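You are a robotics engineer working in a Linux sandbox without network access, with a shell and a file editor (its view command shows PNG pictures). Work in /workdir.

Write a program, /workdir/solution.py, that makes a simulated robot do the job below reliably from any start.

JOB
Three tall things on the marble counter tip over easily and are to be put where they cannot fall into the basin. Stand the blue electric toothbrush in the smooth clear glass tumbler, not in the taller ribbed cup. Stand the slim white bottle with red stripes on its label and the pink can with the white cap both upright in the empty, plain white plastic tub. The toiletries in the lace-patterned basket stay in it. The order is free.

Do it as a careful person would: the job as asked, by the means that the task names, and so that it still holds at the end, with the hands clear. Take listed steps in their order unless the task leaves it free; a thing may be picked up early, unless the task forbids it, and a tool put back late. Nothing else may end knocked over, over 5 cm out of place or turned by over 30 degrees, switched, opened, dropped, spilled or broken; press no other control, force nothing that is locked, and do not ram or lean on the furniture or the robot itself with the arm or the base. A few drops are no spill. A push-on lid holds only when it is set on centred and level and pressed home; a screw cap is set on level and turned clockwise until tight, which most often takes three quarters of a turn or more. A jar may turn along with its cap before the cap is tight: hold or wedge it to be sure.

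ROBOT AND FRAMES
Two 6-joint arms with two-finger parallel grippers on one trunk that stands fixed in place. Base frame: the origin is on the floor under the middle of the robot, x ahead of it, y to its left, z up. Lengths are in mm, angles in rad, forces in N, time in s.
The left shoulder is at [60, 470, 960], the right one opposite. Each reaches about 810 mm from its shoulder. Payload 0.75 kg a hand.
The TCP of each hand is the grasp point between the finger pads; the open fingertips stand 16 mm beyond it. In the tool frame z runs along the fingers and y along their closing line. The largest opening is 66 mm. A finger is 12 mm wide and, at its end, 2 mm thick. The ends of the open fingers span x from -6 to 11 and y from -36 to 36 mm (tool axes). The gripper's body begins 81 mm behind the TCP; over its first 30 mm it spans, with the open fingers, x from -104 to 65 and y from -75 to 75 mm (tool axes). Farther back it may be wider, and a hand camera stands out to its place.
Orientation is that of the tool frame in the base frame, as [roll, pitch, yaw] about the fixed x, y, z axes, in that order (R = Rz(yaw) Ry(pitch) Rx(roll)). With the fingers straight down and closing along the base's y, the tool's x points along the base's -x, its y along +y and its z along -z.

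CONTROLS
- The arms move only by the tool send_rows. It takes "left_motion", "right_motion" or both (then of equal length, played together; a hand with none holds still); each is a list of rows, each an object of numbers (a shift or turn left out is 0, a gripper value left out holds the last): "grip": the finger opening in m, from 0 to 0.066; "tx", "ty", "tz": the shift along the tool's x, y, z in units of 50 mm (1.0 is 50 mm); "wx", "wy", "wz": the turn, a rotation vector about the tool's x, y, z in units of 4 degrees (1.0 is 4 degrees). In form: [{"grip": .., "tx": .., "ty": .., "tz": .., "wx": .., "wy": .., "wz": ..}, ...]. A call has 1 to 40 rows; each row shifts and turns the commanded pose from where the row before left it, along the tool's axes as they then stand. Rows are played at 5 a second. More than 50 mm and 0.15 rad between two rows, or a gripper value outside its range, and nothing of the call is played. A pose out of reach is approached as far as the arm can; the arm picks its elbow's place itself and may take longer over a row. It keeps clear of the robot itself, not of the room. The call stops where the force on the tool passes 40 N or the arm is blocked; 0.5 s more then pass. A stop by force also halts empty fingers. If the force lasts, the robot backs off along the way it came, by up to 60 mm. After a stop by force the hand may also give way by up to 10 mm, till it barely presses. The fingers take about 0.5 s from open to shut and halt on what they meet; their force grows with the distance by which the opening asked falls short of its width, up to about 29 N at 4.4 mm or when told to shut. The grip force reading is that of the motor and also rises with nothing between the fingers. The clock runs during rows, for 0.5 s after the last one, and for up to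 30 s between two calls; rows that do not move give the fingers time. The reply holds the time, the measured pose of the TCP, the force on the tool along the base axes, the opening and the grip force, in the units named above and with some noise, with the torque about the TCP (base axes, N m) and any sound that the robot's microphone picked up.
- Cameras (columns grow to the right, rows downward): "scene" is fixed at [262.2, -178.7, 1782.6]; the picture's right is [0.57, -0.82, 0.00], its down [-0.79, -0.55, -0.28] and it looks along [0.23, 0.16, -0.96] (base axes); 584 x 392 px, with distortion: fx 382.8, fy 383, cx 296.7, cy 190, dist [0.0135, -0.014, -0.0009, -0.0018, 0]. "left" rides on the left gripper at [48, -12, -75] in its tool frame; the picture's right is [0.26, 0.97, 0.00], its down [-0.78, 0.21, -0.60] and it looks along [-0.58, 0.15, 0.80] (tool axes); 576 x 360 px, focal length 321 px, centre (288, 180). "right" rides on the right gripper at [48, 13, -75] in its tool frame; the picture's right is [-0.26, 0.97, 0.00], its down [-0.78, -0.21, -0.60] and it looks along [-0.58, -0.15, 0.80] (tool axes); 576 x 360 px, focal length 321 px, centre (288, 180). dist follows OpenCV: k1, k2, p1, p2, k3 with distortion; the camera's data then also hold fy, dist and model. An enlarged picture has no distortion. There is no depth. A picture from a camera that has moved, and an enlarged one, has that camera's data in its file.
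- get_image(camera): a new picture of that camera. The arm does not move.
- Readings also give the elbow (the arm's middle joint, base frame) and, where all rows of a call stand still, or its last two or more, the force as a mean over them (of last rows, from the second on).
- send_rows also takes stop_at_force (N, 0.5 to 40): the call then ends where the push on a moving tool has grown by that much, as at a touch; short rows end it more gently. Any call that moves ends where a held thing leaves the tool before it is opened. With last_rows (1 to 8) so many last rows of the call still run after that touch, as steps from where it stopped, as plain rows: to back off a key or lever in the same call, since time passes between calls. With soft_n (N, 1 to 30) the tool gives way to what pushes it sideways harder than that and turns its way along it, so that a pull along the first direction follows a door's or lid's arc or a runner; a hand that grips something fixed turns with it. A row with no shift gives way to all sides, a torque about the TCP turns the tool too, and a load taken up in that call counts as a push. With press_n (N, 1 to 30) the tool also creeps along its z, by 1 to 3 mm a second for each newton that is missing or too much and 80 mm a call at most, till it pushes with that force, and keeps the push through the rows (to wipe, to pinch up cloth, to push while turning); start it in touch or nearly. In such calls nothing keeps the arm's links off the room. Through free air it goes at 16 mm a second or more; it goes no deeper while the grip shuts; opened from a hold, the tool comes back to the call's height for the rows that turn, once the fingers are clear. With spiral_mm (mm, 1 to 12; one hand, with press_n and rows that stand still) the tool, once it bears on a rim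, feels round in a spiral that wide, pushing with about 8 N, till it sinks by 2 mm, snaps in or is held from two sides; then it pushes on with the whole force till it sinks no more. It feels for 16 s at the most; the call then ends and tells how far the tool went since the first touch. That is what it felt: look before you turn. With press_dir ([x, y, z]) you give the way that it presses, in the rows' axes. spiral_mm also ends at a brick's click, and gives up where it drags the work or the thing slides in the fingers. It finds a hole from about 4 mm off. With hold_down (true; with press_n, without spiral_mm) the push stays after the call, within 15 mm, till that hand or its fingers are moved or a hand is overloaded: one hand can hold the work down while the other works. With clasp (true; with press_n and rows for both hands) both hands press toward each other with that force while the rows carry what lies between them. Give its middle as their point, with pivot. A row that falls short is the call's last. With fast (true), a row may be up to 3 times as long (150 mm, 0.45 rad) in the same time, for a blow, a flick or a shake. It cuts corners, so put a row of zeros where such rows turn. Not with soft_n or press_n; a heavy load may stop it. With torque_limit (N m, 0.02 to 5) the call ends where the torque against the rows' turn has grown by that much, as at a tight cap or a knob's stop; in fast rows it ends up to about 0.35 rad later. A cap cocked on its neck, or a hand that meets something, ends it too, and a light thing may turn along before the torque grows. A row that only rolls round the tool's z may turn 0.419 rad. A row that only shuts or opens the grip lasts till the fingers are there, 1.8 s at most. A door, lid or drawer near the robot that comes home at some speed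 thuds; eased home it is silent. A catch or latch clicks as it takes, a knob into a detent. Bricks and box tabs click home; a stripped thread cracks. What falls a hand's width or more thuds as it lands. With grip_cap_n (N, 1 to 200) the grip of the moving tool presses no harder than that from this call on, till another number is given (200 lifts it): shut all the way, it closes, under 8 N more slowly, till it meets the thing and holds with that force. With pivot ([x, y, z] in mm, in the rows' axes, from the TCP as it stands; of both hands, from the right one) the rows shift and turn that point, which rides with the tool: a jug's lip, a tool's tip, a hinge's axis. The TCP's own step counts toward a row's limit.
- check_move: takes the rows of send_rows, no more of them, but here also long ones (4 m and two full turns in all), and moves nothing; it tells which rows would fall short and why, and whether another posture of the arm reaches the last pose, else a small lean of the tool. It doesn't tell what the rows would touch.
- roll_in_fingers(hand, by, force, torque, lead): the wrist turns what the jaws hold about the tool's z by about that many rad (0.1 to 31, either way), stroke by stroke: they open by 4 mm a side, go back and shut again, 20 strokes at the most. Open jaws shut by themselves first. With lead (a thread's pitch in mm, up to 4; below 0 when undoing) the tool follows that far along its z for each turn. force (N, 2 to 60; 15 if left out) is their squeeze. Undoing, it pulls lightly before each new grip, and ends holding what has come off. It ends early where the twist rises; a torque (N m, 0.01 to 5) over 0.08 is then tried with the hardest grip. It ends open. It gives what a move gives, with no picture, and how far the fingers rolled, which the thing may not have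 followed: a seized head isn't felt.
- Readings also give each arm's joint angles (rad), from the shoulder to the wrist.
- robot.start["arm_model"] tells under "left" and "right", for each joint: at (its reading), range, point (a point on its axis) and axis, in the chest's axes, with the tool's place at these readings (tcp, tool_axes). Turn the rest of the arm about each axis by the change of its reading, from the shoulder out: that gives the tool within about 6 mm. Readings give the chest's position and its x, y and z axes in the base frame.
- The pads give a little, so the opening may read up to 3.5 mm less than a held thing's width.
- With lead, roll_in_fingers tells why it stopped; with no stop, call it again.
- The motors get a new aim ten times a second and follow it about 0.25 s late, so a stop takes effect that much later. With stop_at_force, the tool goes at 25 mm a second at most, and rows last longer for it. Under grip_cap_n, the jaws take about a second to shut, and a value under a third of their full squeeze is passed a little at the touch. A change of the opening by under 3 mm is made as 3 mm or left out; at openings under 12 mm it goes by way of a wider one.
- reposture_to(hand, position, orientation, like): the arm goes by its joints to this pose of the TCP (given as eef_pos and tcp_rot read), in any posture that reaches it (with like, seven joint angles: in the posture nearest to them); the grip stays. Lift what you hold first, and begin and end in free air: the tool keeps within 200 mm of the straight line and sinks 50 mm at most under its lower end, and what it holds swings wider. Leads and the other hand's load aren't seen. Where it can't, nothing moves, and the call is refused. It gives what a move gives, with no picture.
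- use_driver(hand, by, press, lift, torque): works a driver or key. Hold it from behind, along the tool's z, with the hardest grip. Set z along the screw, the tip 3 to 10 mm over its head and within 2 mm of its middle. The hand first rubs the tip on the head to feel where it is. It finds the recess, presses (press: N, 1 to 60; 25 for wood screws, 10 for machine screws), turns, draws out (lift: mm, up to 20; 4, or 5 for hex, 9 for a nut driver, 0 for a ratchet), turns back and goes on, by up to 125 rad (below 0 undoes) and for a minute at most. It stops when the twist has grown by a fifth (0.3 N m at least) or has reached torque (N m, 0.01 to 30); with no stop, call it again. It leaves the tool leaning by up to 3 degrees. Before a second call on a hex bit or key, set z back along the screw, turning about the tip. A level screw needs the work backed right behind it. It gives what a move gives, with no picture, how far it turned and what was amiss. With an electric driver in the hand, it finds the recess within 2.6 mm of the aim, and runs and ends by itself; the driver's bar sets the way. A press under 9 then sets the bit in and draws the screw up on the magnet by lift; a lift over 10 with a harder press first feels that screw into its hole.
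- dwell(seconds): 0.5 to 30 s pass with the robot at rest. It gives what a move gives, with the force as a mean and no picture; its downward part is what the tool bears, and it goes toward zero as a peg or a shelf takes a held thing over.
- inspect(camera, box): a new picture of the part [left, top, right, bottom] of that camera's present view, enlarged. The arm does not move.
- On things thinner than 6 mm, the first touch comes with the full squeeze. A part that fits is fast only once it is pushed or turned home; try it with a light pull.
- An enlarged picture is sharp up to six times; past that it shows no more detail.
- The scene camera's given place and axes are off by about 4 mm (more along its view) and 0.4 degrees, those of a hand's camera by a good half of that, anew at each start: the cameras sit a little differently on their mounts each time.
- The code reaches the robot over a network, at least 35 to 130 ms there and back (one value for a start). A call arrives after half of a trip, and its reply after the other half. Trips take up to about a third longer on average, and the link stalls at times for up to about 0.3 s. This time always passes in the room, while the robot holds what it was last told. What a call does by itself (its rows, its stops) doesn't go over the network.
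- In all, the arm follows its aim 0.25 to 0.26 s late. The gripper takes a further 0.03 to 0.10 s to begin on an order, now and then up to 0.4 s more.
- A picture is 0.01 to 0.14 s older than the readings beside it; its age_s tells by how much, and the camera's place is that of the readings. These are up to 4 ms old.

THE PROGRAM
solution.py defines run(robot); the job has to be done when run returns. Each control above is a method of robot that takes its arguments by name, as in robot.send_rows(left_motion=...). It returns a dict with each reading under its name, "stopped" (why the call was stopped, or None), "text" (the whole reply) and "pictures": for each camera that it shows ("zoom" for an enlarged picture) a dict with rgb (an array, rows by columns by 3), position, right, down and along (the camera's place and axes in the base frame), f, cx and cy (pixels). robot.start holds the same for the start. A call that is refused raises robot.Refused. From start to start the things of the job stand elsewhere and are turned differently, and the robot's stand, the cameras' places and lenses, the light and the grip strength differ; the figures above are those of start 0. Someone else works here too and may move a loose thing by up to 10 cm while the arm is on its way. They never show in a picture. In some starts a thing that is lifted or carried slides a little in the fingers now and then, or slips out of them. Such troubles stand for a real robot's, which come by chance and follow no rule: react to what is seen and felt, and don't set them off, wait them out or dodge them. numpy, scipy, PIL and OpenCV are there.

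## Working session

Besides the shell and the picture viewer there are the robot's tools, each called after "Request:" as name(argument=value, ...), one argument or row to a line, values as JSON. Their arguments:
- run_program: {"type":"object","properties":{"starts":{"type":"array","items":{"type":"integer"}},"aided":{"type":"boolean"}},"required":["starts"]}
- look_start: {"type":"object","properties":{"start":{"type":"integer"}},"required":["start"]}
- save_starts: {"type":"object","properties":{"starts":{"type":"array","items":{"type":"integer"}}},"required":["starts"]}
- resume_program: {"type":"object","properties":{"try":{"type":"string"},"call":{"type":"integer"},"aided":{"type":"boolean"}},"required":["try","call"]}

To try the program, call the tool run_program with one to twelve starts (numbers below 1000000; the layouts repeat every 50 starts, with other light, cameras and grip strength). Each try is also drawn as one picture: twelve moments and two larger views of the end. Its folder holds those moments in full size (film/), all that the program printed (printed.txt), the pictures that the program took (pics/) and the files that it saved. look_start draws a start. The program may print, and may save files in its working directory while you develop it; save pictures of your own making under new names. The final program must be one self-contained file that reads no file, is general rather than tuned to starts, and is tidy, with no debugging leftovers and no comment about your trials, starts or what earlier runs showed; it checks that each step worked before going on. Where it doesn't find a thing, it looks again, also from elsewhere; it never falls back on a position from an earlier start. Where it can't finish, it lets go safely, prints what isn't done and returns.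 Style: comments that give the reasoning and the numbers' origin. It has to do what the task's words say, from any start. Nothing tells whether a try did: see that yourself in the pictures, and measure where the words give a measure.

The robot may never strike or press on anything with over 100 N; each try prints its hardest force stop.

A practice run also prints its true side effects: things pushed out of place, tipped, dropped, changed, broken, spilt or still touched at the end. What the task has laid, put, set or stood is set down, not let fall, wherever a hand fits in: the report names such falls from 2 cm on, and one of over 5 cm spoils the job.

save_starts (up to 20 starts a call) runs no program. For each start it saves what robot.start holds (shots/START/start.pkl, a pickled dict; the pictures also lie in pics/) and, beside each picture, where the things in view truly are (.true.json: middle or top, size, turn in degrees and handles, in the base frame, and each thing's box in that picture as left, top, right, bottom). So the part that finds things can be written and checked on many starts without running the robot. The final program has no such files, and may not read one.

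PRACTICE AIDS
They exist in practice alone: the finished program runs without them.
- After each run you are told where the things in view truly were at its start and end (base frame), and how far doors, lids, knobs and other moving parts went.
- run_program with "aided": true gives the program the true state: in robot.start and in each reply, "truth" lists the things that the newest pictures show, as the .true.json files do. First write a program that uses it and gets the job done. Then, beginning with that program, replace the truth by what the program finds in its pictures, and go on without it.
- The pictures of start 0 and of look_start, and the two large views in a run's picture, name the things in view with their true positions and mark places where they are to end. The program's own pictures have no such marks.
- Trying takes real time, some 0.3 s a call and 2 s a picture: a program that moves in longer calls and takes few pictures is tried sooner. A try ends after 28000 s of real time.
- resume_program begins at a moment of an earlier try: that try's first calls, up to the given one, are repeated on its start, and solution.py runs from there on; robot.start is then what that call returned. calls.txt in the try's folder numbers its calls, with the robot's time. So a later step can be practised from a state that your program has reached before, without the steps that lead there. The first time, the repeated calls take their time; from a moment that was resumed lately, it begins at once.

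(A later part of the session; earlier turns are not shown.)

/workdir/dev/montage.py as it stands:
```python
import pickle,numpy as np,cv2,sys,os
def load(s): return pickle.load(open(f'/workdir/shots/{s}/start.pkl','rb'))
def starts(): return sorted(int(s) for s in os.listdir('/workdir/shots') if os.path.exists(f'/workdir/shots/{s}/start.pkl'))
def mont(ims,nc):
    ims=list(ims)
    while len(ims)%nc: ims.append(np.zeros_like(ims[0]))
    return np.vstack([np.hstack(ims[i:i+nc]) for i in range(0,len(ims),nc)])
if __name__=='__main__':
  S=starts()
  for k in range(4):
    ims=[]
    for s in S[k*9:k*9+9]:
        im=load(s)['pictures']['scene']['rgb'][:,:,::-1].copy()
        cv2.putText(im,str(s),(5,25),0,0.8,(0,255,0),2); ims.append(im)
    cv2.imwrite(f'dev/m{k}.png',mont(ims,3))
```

View /workdir/dev/m0.png

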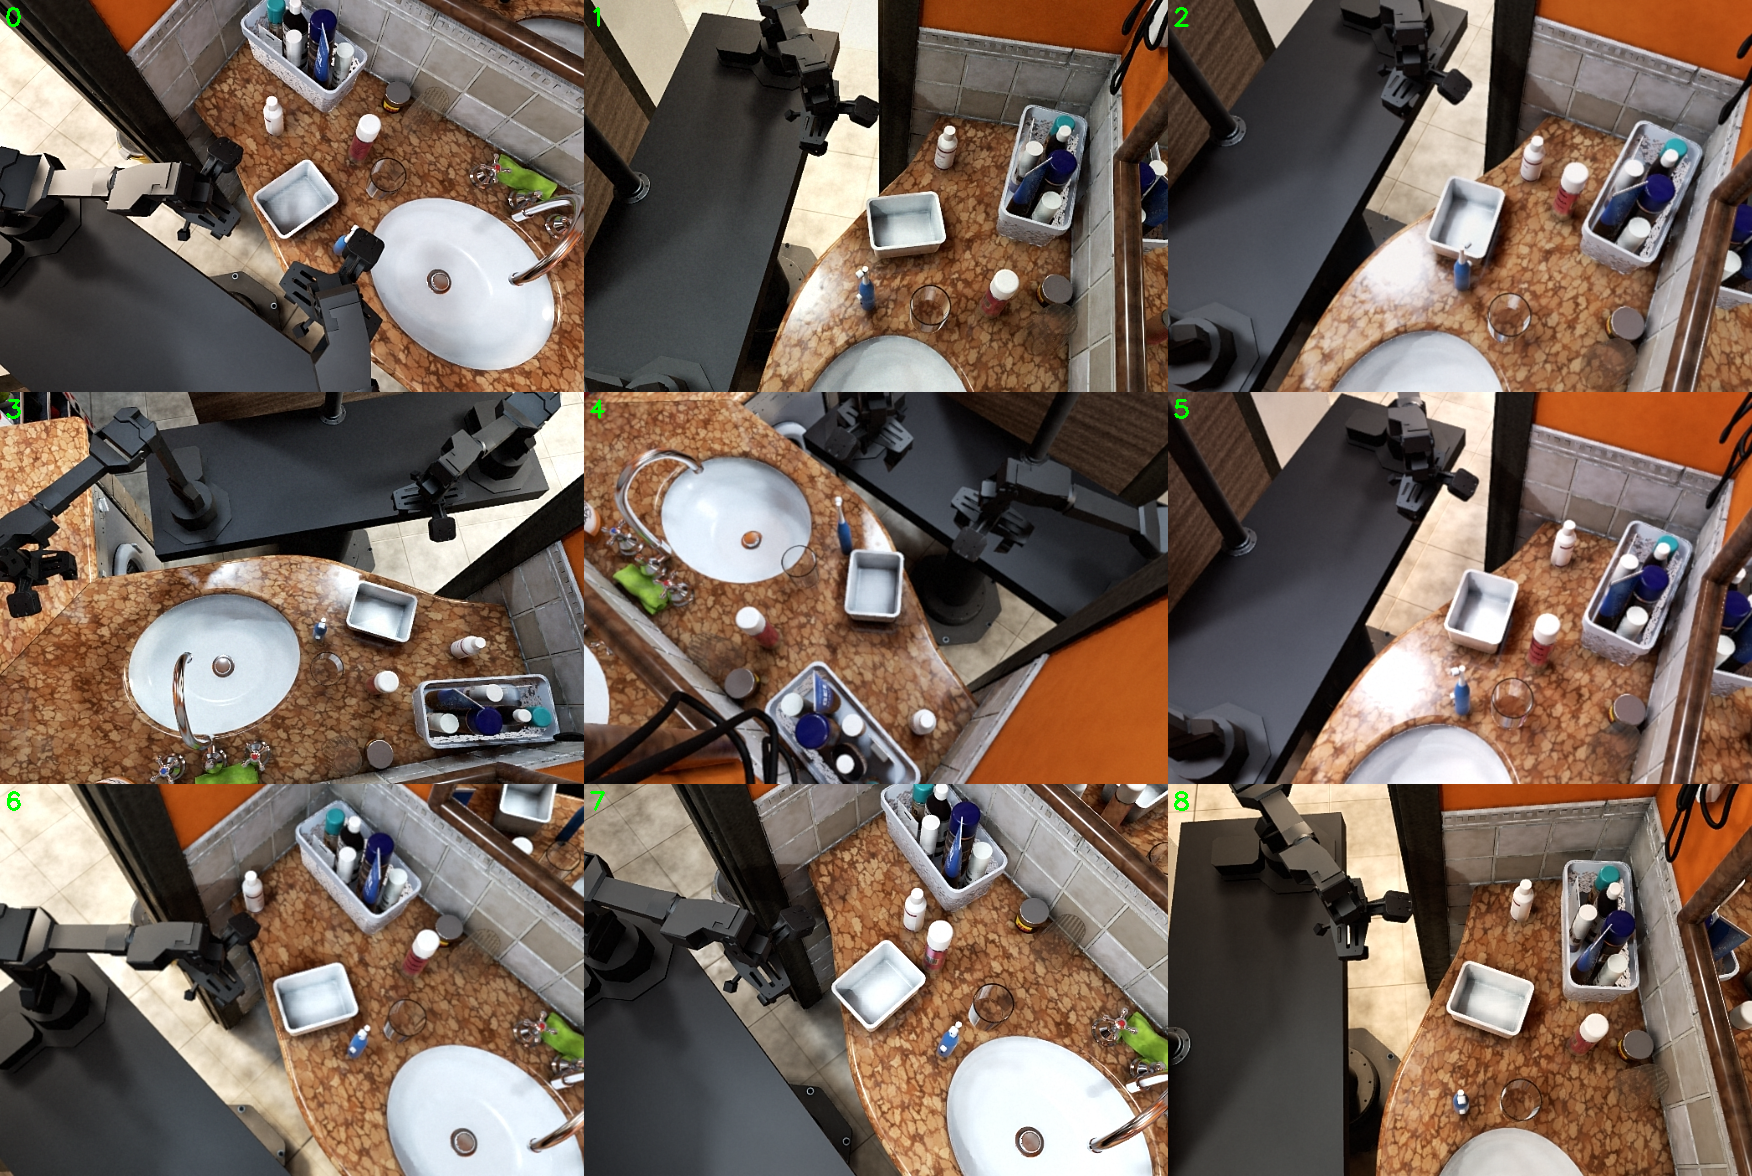

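View /workdir/dev/m1.png

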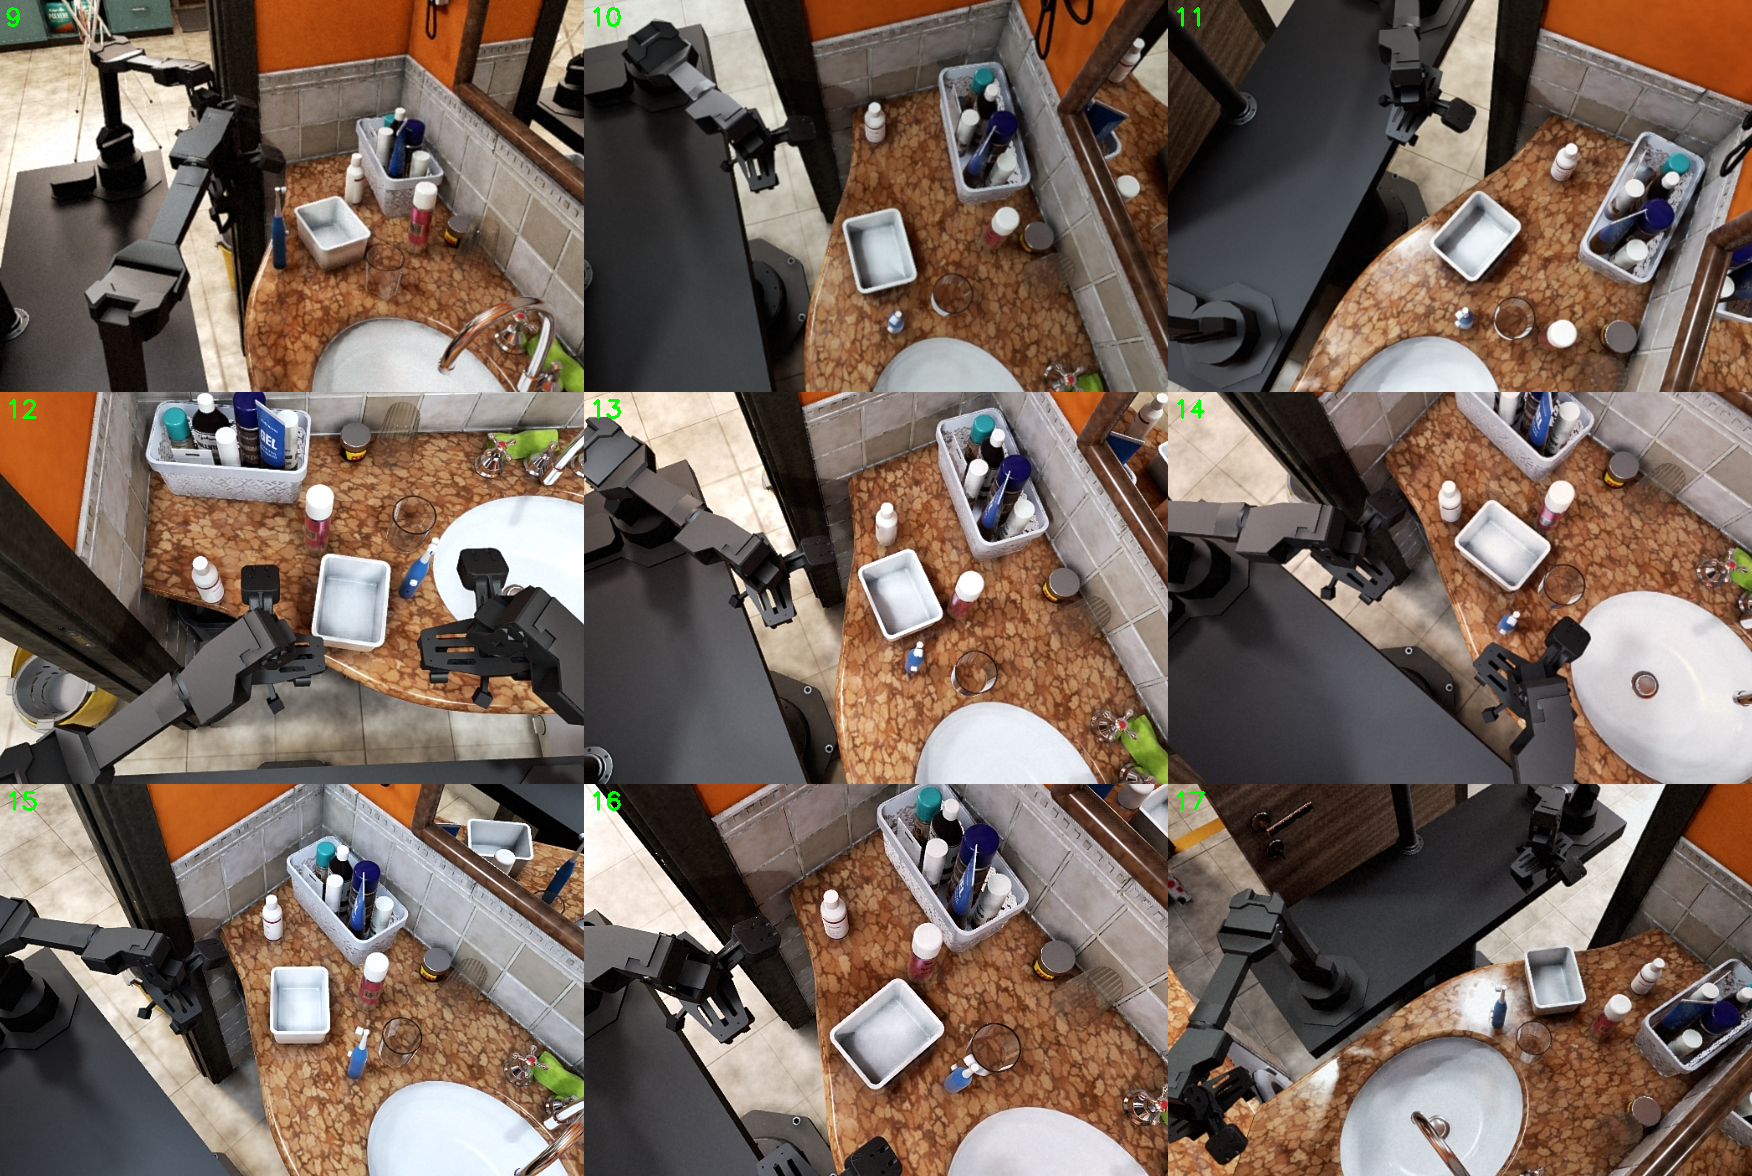

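View /workdir/dev/m2.png

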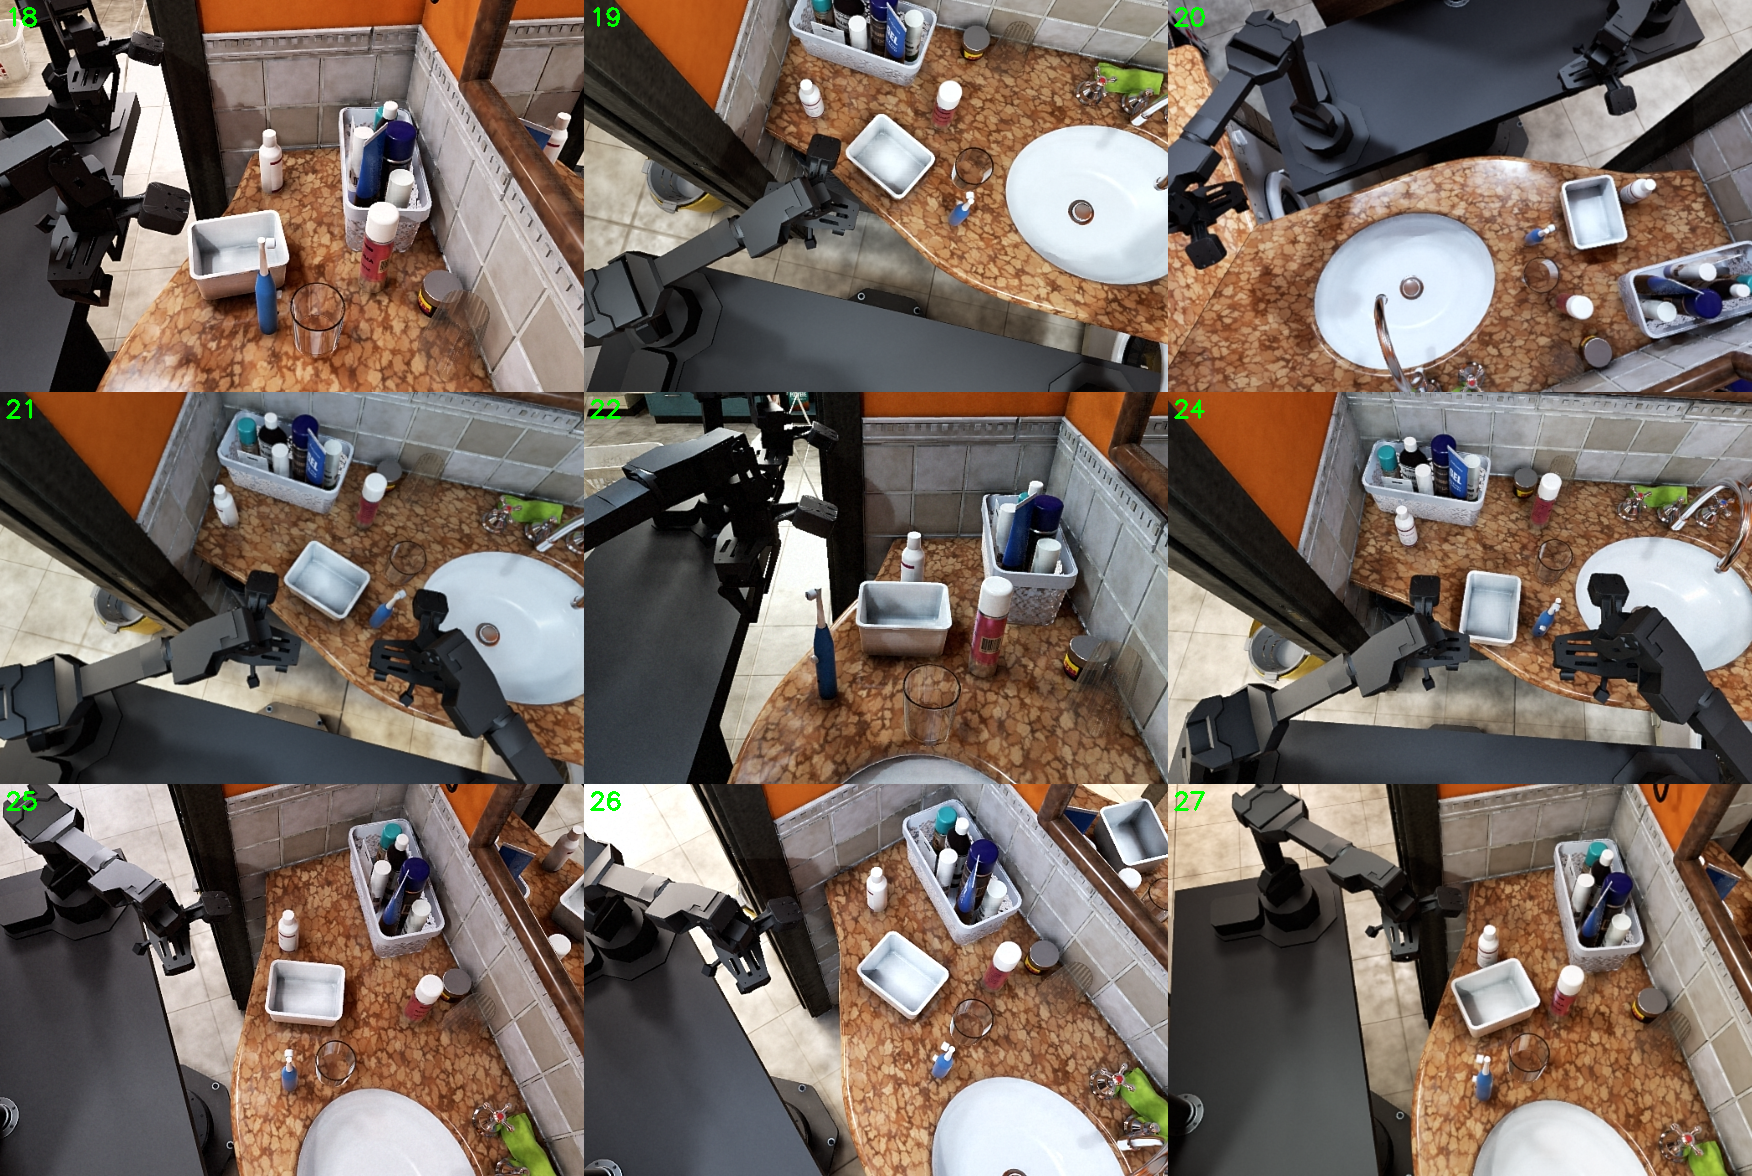

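```bash
cd /workdir; cat > dev/truth.py <<'E'
import json,pickle,numpy as np
from montage import *
N={'electric toothbrush':'brush','colour developer bottle':'bottle','hair mousse can':'can','white plastic tub':'tub','tooth glass':'glass'}
def truth(s):
    o={}
    for c in ('scene','left','right'):
        for x in json.load(open(f'/workdir/shots/{s}/pics/000_{c}.true.json'))['things']:
            if 'foot_top_z' in x: o[N.get(x['name'],x['name'])]=x
    return o
if __name__=='__main__':
    other={}
    for s in starts():
        t=truth(s); d=load(s)
        print(s,' '.join(f"{k}:{int(t[k]['centre'][0])},{int(t[k]['centre'][1])}" if k in t else f'{k}:?' for k in N.values()), 'tubyaw',t['tub']['yaw'],'gel',t.get('hair gel tube',{}).get('centre'), 'cam',d['pictures']['scene']['position'].round(),d['pictures']['scene']['f'],d['pictures']['scene']['rgb'].shape[:2])
        for k in t:
            if k not in N.values(): other.setdefault(k,[]).append((s,t[k]['centre'],t[k]['size']))
    for k,v in other.items(): print(k,v[:3])
E
cd dev; python3 truth.py
```

```text
0 brush:409,-196 bottle:572,104 can:630,-105 tub:436,-54 glass:593,-194 tubyaw -110.0 gel [712.0, 64.0, 1015.0] cam [ 262. -179. 1783.] 382.8 (392, 584)
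1 brush:427,-193 bottle:537,179 can:680,-154 tub:475,-22 glass:554,-197 tubyaw -72.0 gel [712.0, 64.0, 1015.0] cam [ 513. -508. 2008.] 538.9 (392, 584)
2 brush:484,-145 bottle:522,149 can:617,90 tub:443,-32 glass:? tubyaw -175.0 gel [712.0, 64.0, 1015.0] cam [ 614. -440. 1960.] 538.9 (392, 584)
3 brush:501,-188 bottle:603,161 can:650,-74 tub:479,-26 glass:594,-190 tubyaw -27.0 gel [712.0, 64.0, 1015.0] cam [ 665. -282. 2000.] 425.9 (392, 584)
4 brush:409,-206 bottle:622,191 can:696,-189 tub:454,-75 glass:528,-238 tubyaw 125.0 gel [712.0, 14.0, 1015.0] cam [ 706.  153. 1803.] 392.6 (392, 584)
5 brush:495,-209 bottle:575,214 can:605,-53 tub:459,-9 glass:587,-181 tubyaw 4.0 gel [712.0, 64.0, 1015.0] cam [ 626. -537. 1974.] 538.9 (392, 584)
6 brush:454,-95 bottle:543,316 can:684,-56 tub:463,38 glass:564,-129 tubyaw -118.0 gel [712.0, 114.0, 1015.0] cam [ 208. -163. 2023.] 517.5 (392, 584)
7 brush:470,-155 bottle:603,102 can:573,2 tub:440,22 glass:? tubyaw 93.0 gel None cam [ 236. -245. 1987.] 538.9 (392, 584)
8 brush:432,-193 bottle:604,235 can:692,-87 tub:510,14 glass:? tubyaw 65.0 gel None cam [ 425. -321. 2044.] 538.9 (392, 584)
9 brush:381,-55 bottle:625,108 can:698,-98 tub:510,-33 glass:571,-185 tubyaw -173.0 gel None cam [ 160. -885. 1760.] 538.9 (392, 584)
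10 brush:464,-299 bottle:536,133 can:715,-178 tub:469,-150 glass:? tubyaw -1.0 gel [712.0, -36.0, 1015.0] cam [ 406. -393. 2054.] 538.9 (392, 584)
11 brush:514,-247 bottle:577,136 can:684,-210 tub:466,-88 glass:600,-210 tubyaw 162.0 gel [712.0, 14.0, 1015.0] cam [ 558. -335. 2036.] 538.9 (392, 584)
12 brush:479,-229 bottle:488,136 can:586,-63 tub:441,-115 glass:594,-240 tubyaw -101.0 gel [712.0, 14.0, 1015.0] cam [ 146.   -3. 1786.] 500.6 (392, 584)
13 brush:459,-79 bottle:525,200 can:596,-9 tub:488,52 glass:552,-147 tubyaw 179.0 gel None cam [ 321. -216. 1982.] 538.9 (392, 584)
14 brush:385,-126 bottle:504,118 can:613,-53 tub:500,-20 glass:510,-161 tubyaw 180.0 gel None cam [ 260. -122. 1782.] 434.6 (392, 584)
15 brush:497,-159 bottle:595,217 can:635,-60 tub:500,18 glass:? tubyaw 139.0 gel None cam [ 154. -355. 1982.] 538.9 (392, 584)
16 brush:523,-113 bottle:533,242 can:605,81 tub:478,17 glass:600,-110 tubyaw -87.0 gel [712.0, 114.0, 1015.0] cam [ 365. -111. 1793.] 508.0 (392, 584)
17 brush:438,-202 bottle:598,136 can:613,-27 tub:452,-39 glass:536,-188 tubyaw 58.0 gel [712.0, 64.0, 1015.0] cam [ 690. -514. 1958.] 456.6 (392, 584)
18 brush:526,-219 bottle:548,102 can:706,-152 tub:482,-105 glass:599,-245 tubyaw 97.0 gel [712.0, -36.0, 1015.0] cam [ 538. -612. 1574.] 465.5 (392, 584)
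19 brush:399,-92 bottle:577,269 can:613,-17 tub:488,74 glass:501,-101 tubyaw 152.0 gel [712.0, 114.0, 1015.0] cam [ 199.   23. 2009.] 514.3 (392, 584)
20 brush:517,-86 bottle:506,180 can:684,-74 tub:513,62 glass:600,-110 tubyaw 79.0 gel None cam [ 541. -271. 2004.] 452.6 (392, 584)
21 brush:437,-147 bottle:610,254 can:684,-71 tub:488,-16 glass:572,-178 tubyaw -20.0 gel [712.0, 64.0, 1015.0] cam [ 201.  -24. 1804.] 401.9 (392, 584)
22 brush:382,-191 bottle:533,55 can:638,-145 tub:508,-64 glass:535,-258 tubyaw -94.0 gel None cam [ 451. -692. 1500.] 476.6 (392, 584)
24 brush:408,-196 bottle:628,136 can:704,-195 tub:437,-78 glass:566,-220 tubyaw -94.0 gel [712.0, 14.0, 1015.0] cam [ 147.  -39. 1805.] 396.4 (392, 584)
25 brush:399,-139 bottle:498,167 can:702,-81 tub:488,23 glass:494,-140 tubyaw -114.0 gel None cam [ 338. -356. 2016.] 538.9 (392, 584)
26 brush:487,-186 bottle:583,207 can:691,-89 tub:524,14 glass:? tubyaw -162.0 gel None cam [ 289. -284. 2012.] 538.8 (392, 584)
27 brush:414,-108 bottle:493,187 can:617,32 tub:480,74 glass:512,-71 tubyaw -80.0 gel [712.0, 164.0, 1015.0] cam [ 307. -395. 1980.] 538.9 (392, 584)
28 brush:466,-285 bottle:517,143 can:706,-150 tub:530,-81 glass:? tubyaw 62.0 gel None cam [ 710. -371. 2028.] 454.4 (392, 584)
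29 brush:426,-191 bottle:590,118 can:675,-151 tub:464,-67 glass:550,-193 tubyaw 91.0 gel [712.0, 64.0, 1015.0] cam [  55.  111. 2099.] 538.9 (392, 584)
30 brush:399,-144 bottle:543,9 can:703,-151 tub:537,-148 glass:497,-277 tubyaw 90.0 gel None cam [ 549. -977. 1668.] 538.9 (392, 584)
31 brush:407,-42 bottle:507,249 can:627,-4 tub:500,30 glass:566,-131 tubyaw 180.0 gel [712.0, 114.0, 1015.0] cam [ 276.  -44. 1801.] 326.9 (392, 584)
32 brush:443,-209 bottle:519,101 can:623,84 tub:486,-22 glass:530,-170 tubyaw 85.0 gel [712.0, 64.0, 1015.0] cam [ 284. -416. 1941.] 538.9 (392, 584)
33 brush:484,-149 bottle:613,59 can:563,-70 tub:445,-27 glass:585,-171 tubyaw 168.0 gel [712.0, 64.0, 1015.0] cam [ 455. -267. 1782.] 538.9 (392, 584)
34 brush:405,-134 bottle:610,116 can:713,-117 tub:474,-14 glass:534,-180 tubyaw 114.0 gel None cam [ 332. -253. 1803.] 473.5 (392, 584)
35 brush:420,-179 bottle:578,174 can:688,-55 tub:515,-17 glass:561,-171 tubyaw -3.0 gel [712.0, 64.0, 1015.0] cam [ 467. -407. 2009.] 538.9 (392, 584)
hair gel tube [(0, [712.0, 64.0, 1015.0], [66.0, 46.0, 232.0]), (1, [712.0, 64.0, 1015.0], [66.0, 46.0, 232.0]), (2, [712.0, 64.0, 1015.0], [66.0, 46.0, 232.0])]
deodorant stick [(0, [714.0, 143.0, 985.0], [36.0, 35.0, 172.0]), (3, [714.0, 143.0, 985.0], [36.0, 35.0, 172.0]), (4, [714.0, 93.0, 985.0], [36.0, 35.0, 172.0])]
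dental floss card [(6, [719.0, 258.0, 968.0], [72.0, 17.0, 138.0]), (16, [719.0, 258.0, 968.0], [72.0, 17.0, 138.0]), (31, [719.0, 258.0, 968.0], [72.0, 17.0, 138.0])]
hair colour box [(7, [635.0, -995.0, 972.0], [90.0, 45.0, 155.0]), (19, [635.0, -995.0, 972.0], [90.0, 45.0, 155.0]), (25, [635.0, -995.0, 972.0], [90.0, 45.0, 155.0])]
```

```bash
cd /workdir/dev; cat > geo.py <<'E'
import numpy as np,cv2
from truth import *
def proj(p,P):
    P=np.asarray(P,float); d=P-np.asarray(p['position'])
    x=d@np.asarray(p['right']);y=d@np.asarray(p['down']);z=d@np.asarray(p['along'])
    x=x/z;y=y/z
    if p.get('dist') is not None:
        k1,k2,p1,p2,k3=p['dist']; r=x*x+y*y; g=1+k1*r+k2*r*r+k3*r**3
        x,y=x*g+2*p1*x*y+p2*(r+2*x*x), y*g+p1*(r+2*y*y)+2*p2*x*y
    return np.stack([p['f']*x+p['cx'],p.get('fy',p['f'])*y+p['cy']],-1)
def ray(p,uv):
    uv=np.asarray(uv,float)
    x=(uv[...,0]-p['cx'])/p['f']; y=(uv[...,1]-p['cy'])/p.get('fy',p['f'])
    if p.get('dist') is not None:
        x0,y0=x,y
        k1,k2,p1,p2,k3=p['dist']
        for i in range(8):
            r=x*x+y*y; g=1+k1*r+k2*r*r+k3*r**3
            x,y=(x0-2*p1*x*y-p2*(r+2*x*x))/g,(y0-p1*(r+2*y*y)-2*p2*x*y)/g
    d=x[...,None]*np.asarray(p['right'])+y[...,None]*np.asarray(p['down'])+np.asarray(p['along'])
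    return d/np.linalg.norm(d,axis=-1,keepdims=True)
def ortho(p,z,x0,x1,y0,y1,s=1.0,dy=0):
    X,Y=np.meshgrid(np.arange(x1,x0,-s),np.arange(y1,y0,-s),indexing='ij')
    uv=proj(p,np.stack([X,Y+dy,np.full_like(X,z)],-1)).astype(np.float32)
    return cv2.remap(p['rgb'],uv[...,0],uv[...,1],cv2.INTER_CUBIC)
E
python3 - <<'E'
from geo import *
ims=[]
for s in [3,17,19,12]:
    t=truth(s);dy=t['hair gel tube']['centre'][1]-64
    p=load(s)['pictures']['scene']
    im=ortho(p,895,200,950,-800,550,1.5,dy)[:,:,::-1].copy()
    for x in range(200,951,100):
        cv2.line(im,(0,int((950-x)/1.5)),(2000,int((950-x)/1.5)),(0,255,0),1); cv2.putText(im,str(x),(0,int((950-x)/1.5)),0,0.45,(0,255,255),1)
    for y in range(-800,551,100):
        cv2.line(im,(int((550-y)/1.5),0),(int((550-y)/1.5),2000),(0,255,0),1); cv2.putText(im,str(y),(int((550-y)/1.5),12),0,0.45,(0,255,255),1)
    ims.append(im)
cv2.imwrite('o.png',mont(ims,2))
E
```

```text
(no output)
```

View /workdir/dev/o.png

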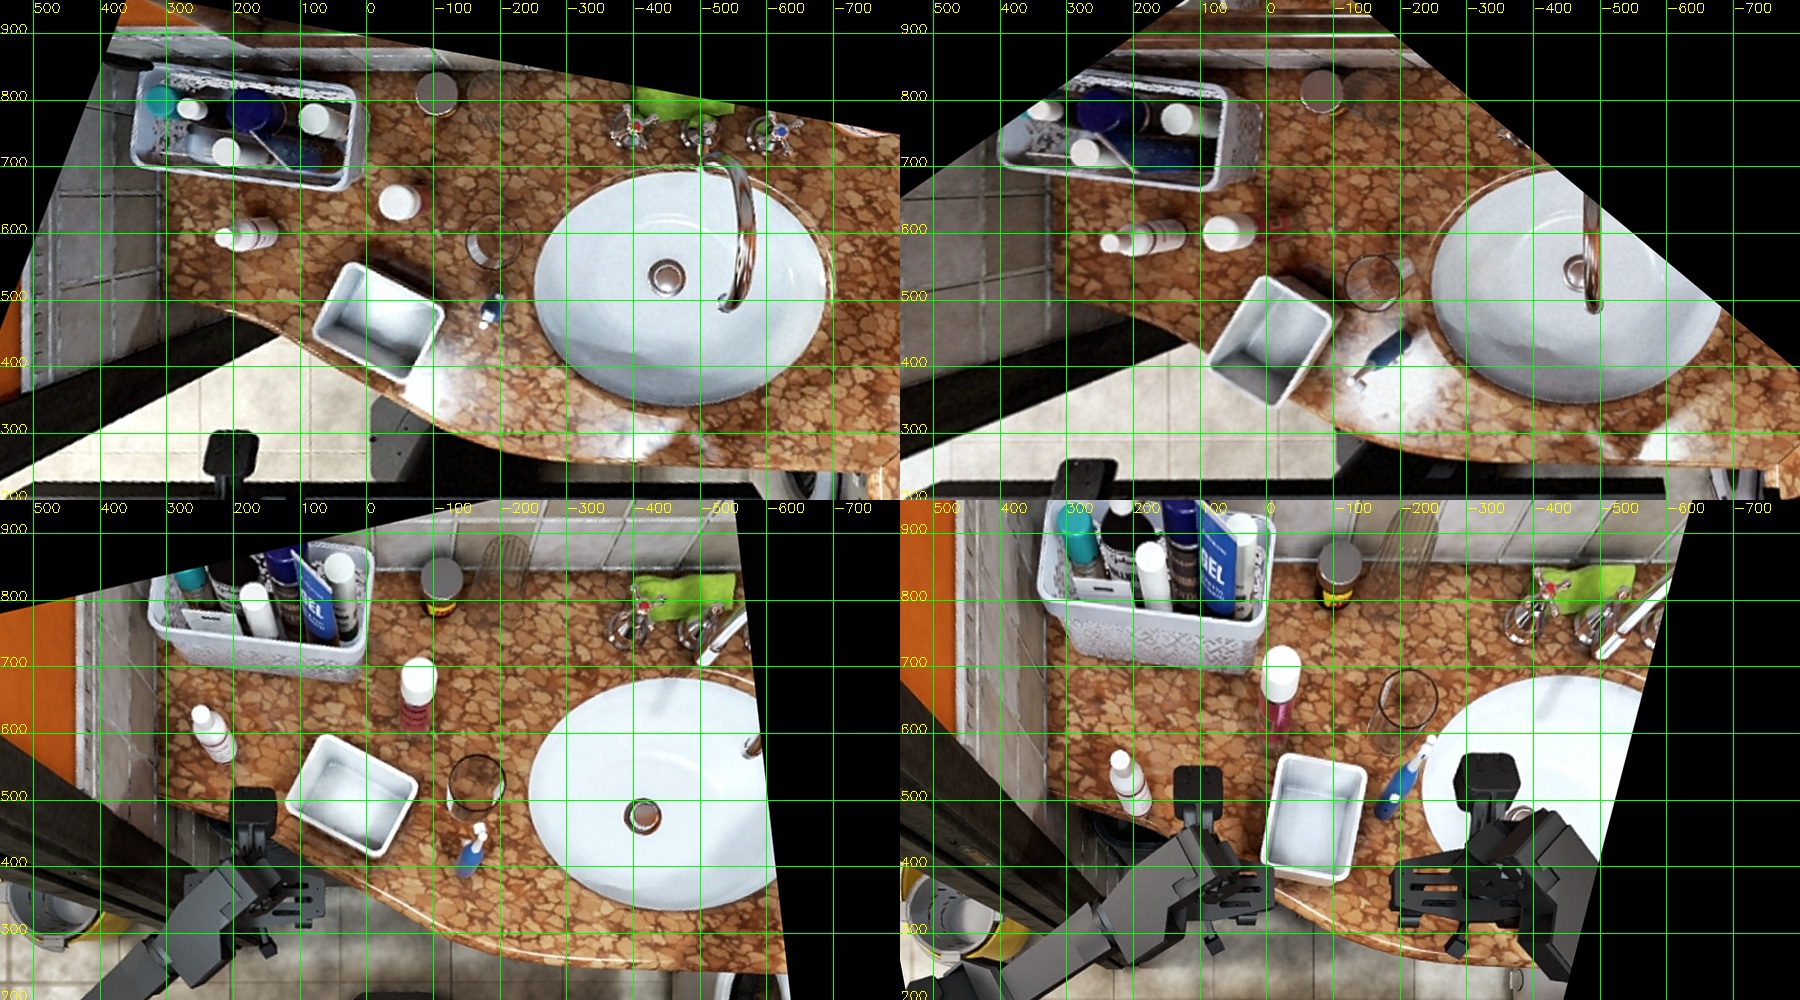

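```bash
cd /workdir/dev; python3 - <<'E'
from geo import *
# azimuth of vertical edges: show each picture unrolled about the vertical through the camera
ims=[]
for s in [18,22,1,4,12,21]:
    t=truth(s);dy=t['hair gel tube']['centre'][1]-64 if 'hair gel tube' in t else None
    p=load(s)['pictures']['scene']
    im=cv2.resize(p['rgb'][:,:,::-1],None,fx=1.5,fy=1.5,interpolation=cv2.INTER_CUBIC)
    im=(255*(im/255.)**0.55).astype(np.uint8)
    cv2.putText(im,f'{s} {dy}',(5,25),0,0.8,(0,255,0),2)
    ims.append(im)
cv2.imwrite('o.png',mont(ims,2))
E
```

```text
(no output)
```

View /workdir/dev/o.png

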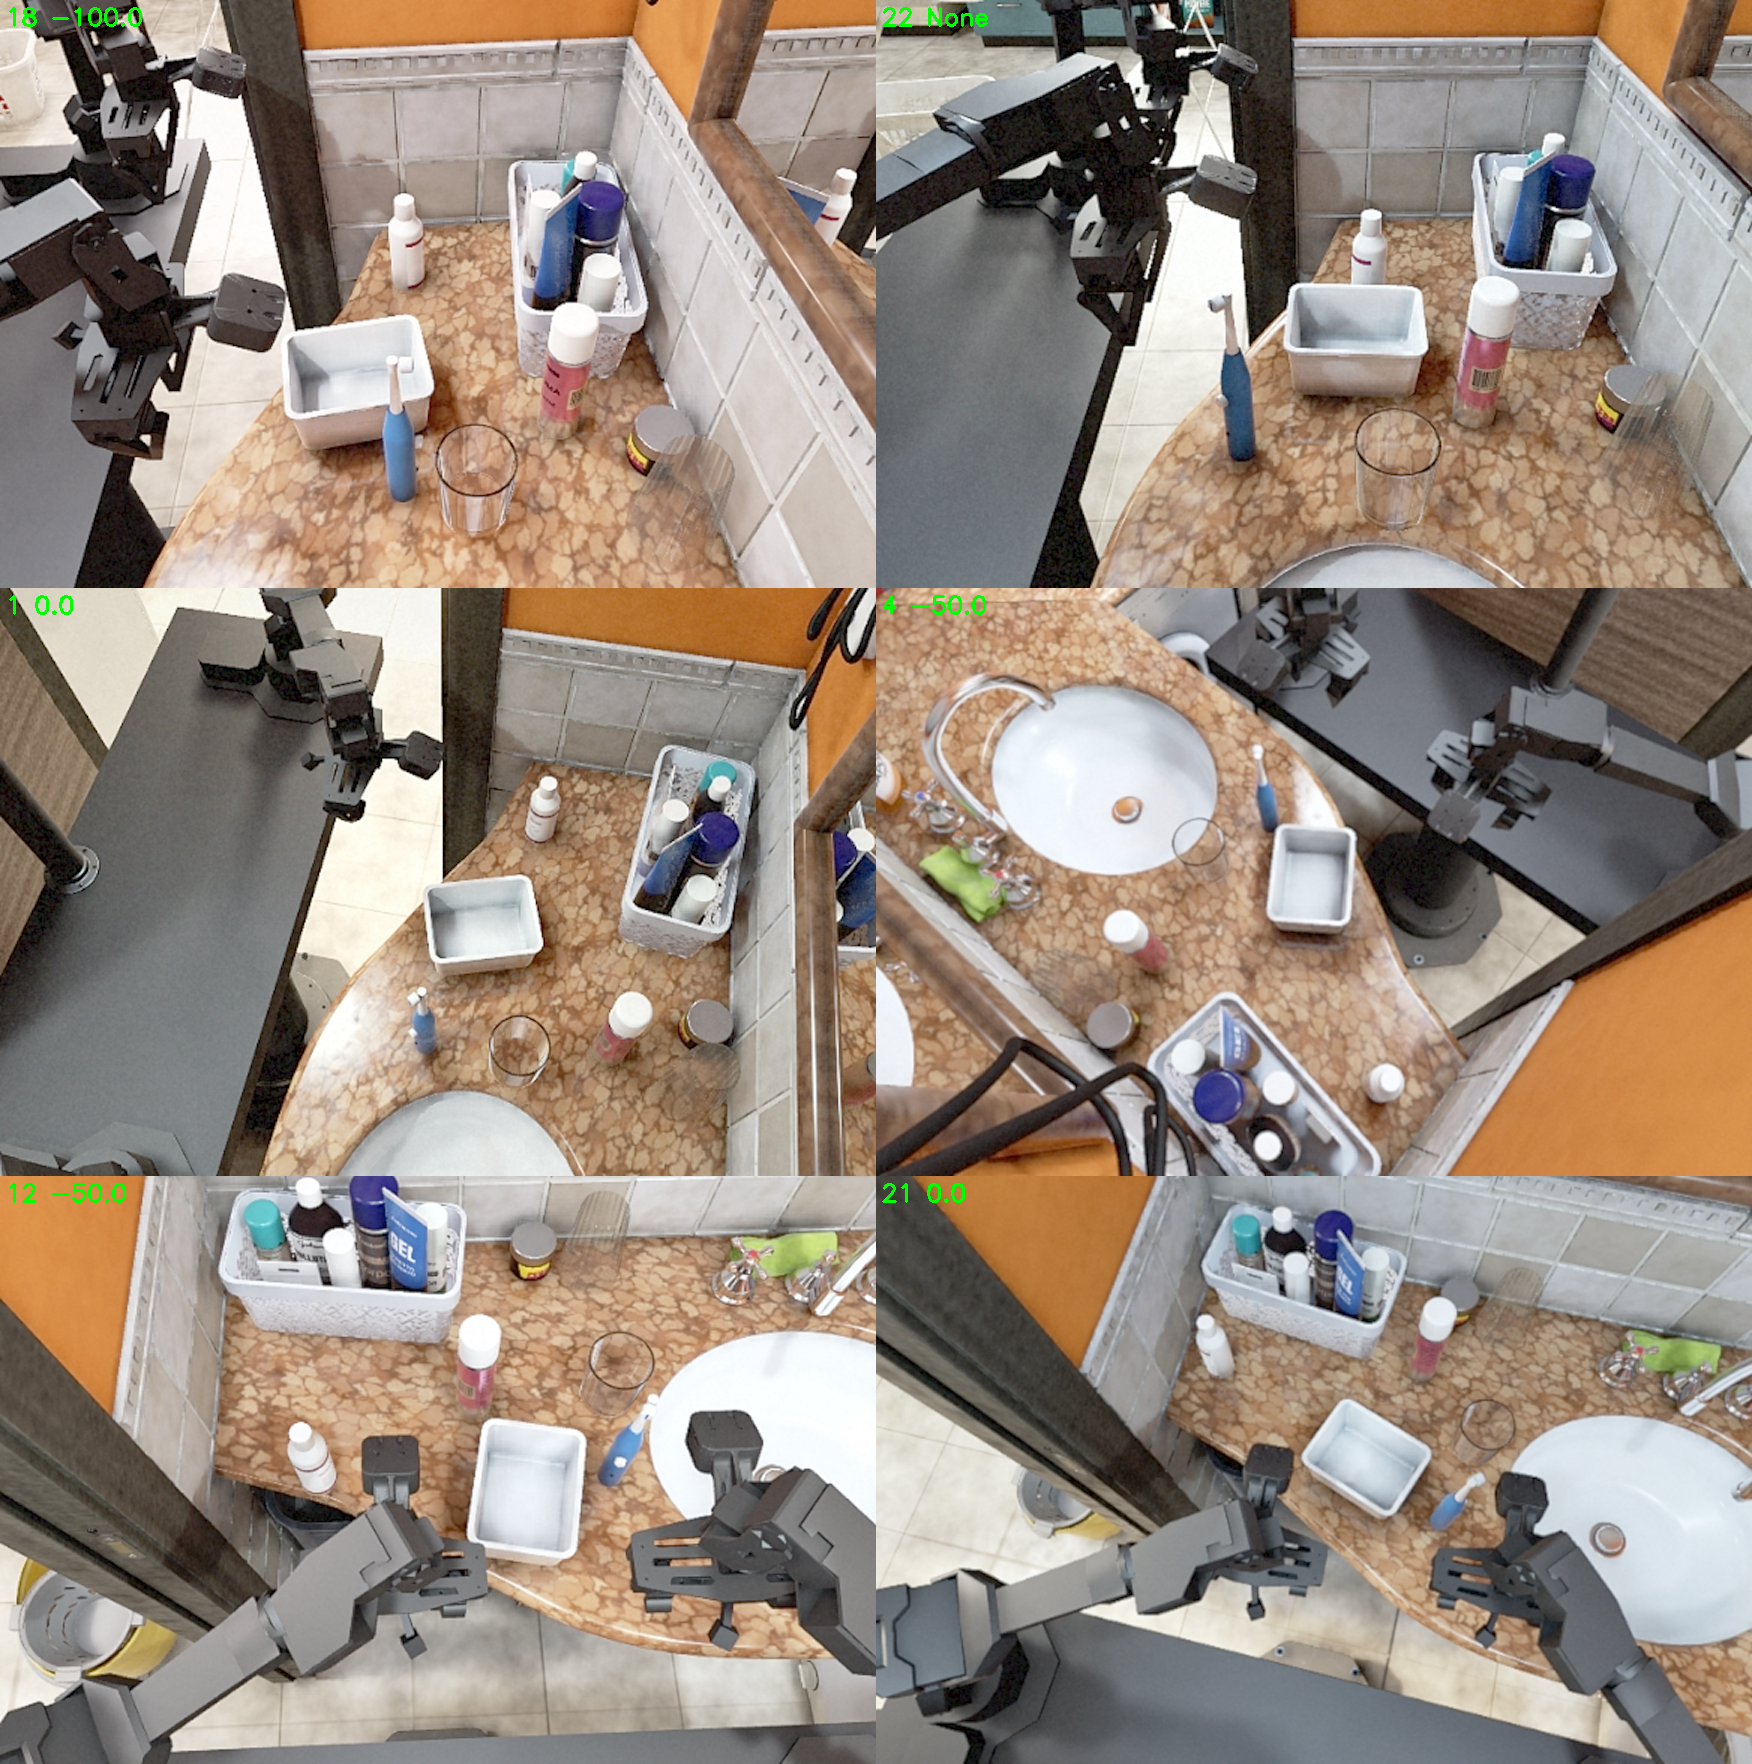

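```bash
cd /workdir/dev; python3 - <<'E'
from geo import *
E={18:[(-100,[(222,5),(290,315)]),(-100,[(294,5),(338,290)])],
 1:[(0,[(443,10),(443,280)]),(0,[(503,10),(488,240)])],
 4:[(-50,[(1745-876,845-588),(1460-876,1028-588)]),(-50,[(1745-876,895-588),(1575-876,985-588)])],
 12:[(-50,[(2,1240-1176),(262,1570-1176)]),(-50,[(2,1445-1176),(190,1620-1176)]),(-50,[(2,1305-1176),(250,1590-1176)])],
 21:[(0,[(892-876,1180-1176),(1190-876,1510-1176)]),(0,[(880-876,1310-1176),(1120-876,1530-1176)])],
}
img=np.full((800,800,3),255,np.uint8)
def px(x,y): return (int((500-y)*2),int((600-x)*2))
for v in range(100,601,50):
    cv2.line(img,px(v,500),px(v,100),(200,200,200));cv2.line(img,px(200,v),px(600,v),(200,200,200))
    cv2.putText(img,str(v),px(v,500),0,0.4,(0,0,0));cv2.putText(img,str(v),px(205,v),0,0.4,(0,0,0))
cols=[(255,0,0),(0,160,0),(0,0,255),(255,0,255),(0,160,200)]
for c,(s,L) in zip(cols,E.items()):
    p=load(s)['pictures']['scene']
    for dy,pts in L:
        for u in pts:
            d=ray(p,np.array(u)/1.5); o=p['position']-[0,dy,0]; d=d/np.hypot(*d[:2])
            print(s,o.round(),np.degrees(np.arctan2(d[1],d[0])).round(1))
            e=o+d*1500
            cv2.line(img,px(*o[:2]),px(*e[:2]),c)
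cv2.imwrite('o.png',img)
E
```

```text
18 [ 538. -512. 1574.] 102.3
18 [ 538. -512. 1574.] 102.5
18 [ 538. -512. 1574.] 96.8
18 [ 538. -512. 1574.] 96.7
1 [ 513. -508. 2008.] 101.2
1 [ 513. -508. 2008.] 101.4
1 [ 513. -508. 2008.] 95.7
1 [ 513. -508. 2008.] 95.2
4 [ 706.  203. 1803.] 159.7
4 [ 706.  203. 1803.] 159.4
4 [ 706.  203. 1803.] 154.9
4 [ 706.  203. 1803.] 154.6
12 [ 146.   47. 1786.] 39.8
12 [ 146.   47. 1786.] 42.4
12 [ 146.   47. 1786.] 53.5
12 [ 146.   47. 1786.] 59.1
12 [ 146.   47. 1786.] 43.5
12 [ 146.   47. 1786.] 47.2
21 [ 201.  -24. 1804.] 57.2
21 [ 201.  -24. 1804.] 57.3
21 [ 201.  -24. 1804.] 67.0
21 [ 201.  -24. 1804.] 73.1
```

View /workdir/dev/o.png

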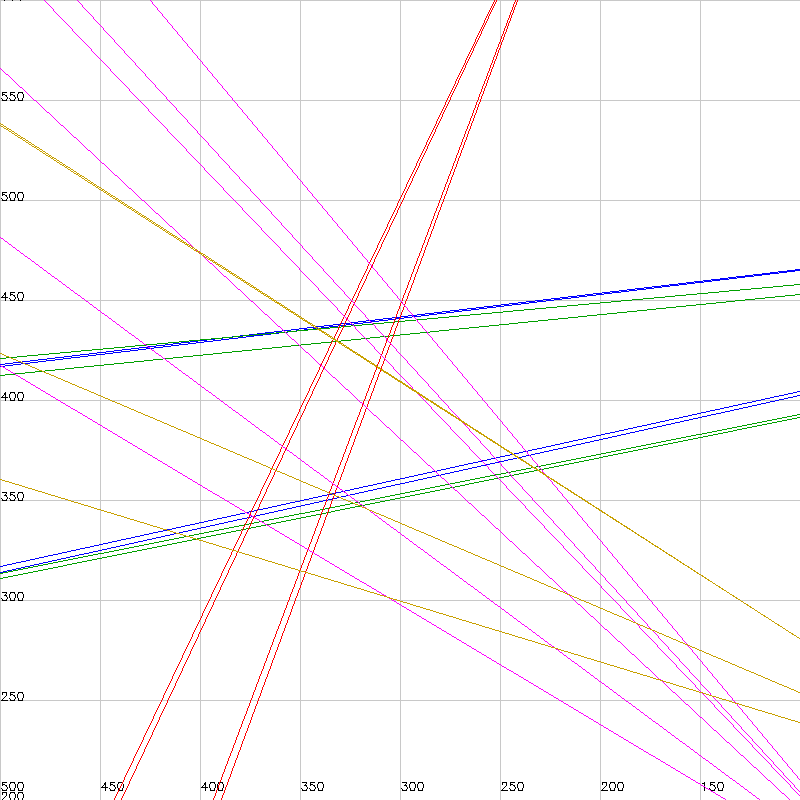

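```bash
cd /workdir; cat > solution.py <<'E'
import numpy as np, pickle
from scipy.spatial.transform import Rotation as Rot
def pose(r,a): return np.array(r[a+'_eef_pos']),Rot.from_euler('xyz',r[a+'_tcp_rot']).as_matrix()
def ori(yaw,pitch): return Rot.from_euler('ZY',[np.radians(yaw),np.radians(90+pitch)]).as_matrix()
def run(robot):
    cmd={a:pose(robot.start,a) for a in ('left','right')}
    log=[]
    def rep(tag,a,r):
        p,R=pose(r,a)
        print(tag,'t',r['t'],'err',(p-cmd[a][0]).round(1),np.degrees(Rot.from_matrix(R@cmd[a][1].T).as_rotvec()).round(2),'F',r[a+'_wrist_force'],r[a+'_joint angles'],r['stopped'],list(r.get('pictures',{})))
        log.append((tag,r))
    def go(a,p,R,still=0):
        p0,R0=cmd[a]; p=np.array(p,float)
        w=Rot.from_matrix(R0.T@R).as_rotvec()
        n=int(max(np.linalg.norm(p-p0)/20,np.linalg.norm(w)/0.08,1))+1
        rows=[];Rc=R0
        for i in range(n):
            t=Rc.T@(p-p0)/n/50; ww=np.degrees(w/n)/4
            rows.append(dict(tx=t[0],ty=t[1],tz=t[2],wx=ww[0],wy=ww[1],wz=ww[2]))
            Rc=Rc@Rot.from_rotvec(w/n).as_matrix()
        rows+=[dict(tx=0.)]*still
        r=robot.send_rows(**{a+'_motion':rows}); cmd[a]=(p,R); rep('go',a,r); return r
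    for i in range(3):
        r=robot.send_rows(right_motion=[dict(tx=0.)]*2); rep('zero','right',r)
    print(r['text'])
    print(robot.check_move(right_motion=[dict(tz=1.)]*2)['text'])
    r=go('right',[280,-420,1150],ori(10,70))
    r=go('right',[400,-400,1200],ori(20,45))
    log.append(('z',robot.inspect(camera='scene',box=[240,80,440,280])))
    log.append(('z',robot.inspect(camera='scene',box=[320,140,420,270])))
    r=go('right',[520,-300,1200],ori(40,35))
    for i in range(2):
        r=robot.send_rows(right_motion=[dict(tx=0.)]*2); rep('zero','right',r)
    r=go('right',[560,-230,1100],ori(45,35))
    r=go('right',[585,-160,1050],ori(45,30))
    log.append(('h',robot.get_image(camera='right')))
    log.append(('h',robot.get_image(camera='scene')))
    log.append(('z',robot.inspect(camera='scene',box=[300,80,460,240])))
    for k in range(4):
        r=go('right',[585,-160,1050+2*(k+1)],ori(45,30))
    for k in range(6):
        r=go('right',[585+2*(k+1),-160-2*(k+1),1058],ori(45,30))
    r=robot.dwell(seconds=1);rep('dwell','right',r)
    r=go('left',[400,60,1100],ori(-10,45))
    r=go('left',[490,80,1020],ori(10,40))
    log.append(('h',robot.get_image(camera='left')))
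    log.append(('h',robot.get_image(camera='scene')))
    log.append(('z',robot.inspect(camera='scene',box=[150,70,320,240])))
    pickle.dump(log,open('log.pkl','wb'))
E
```

```text
(no output)
```

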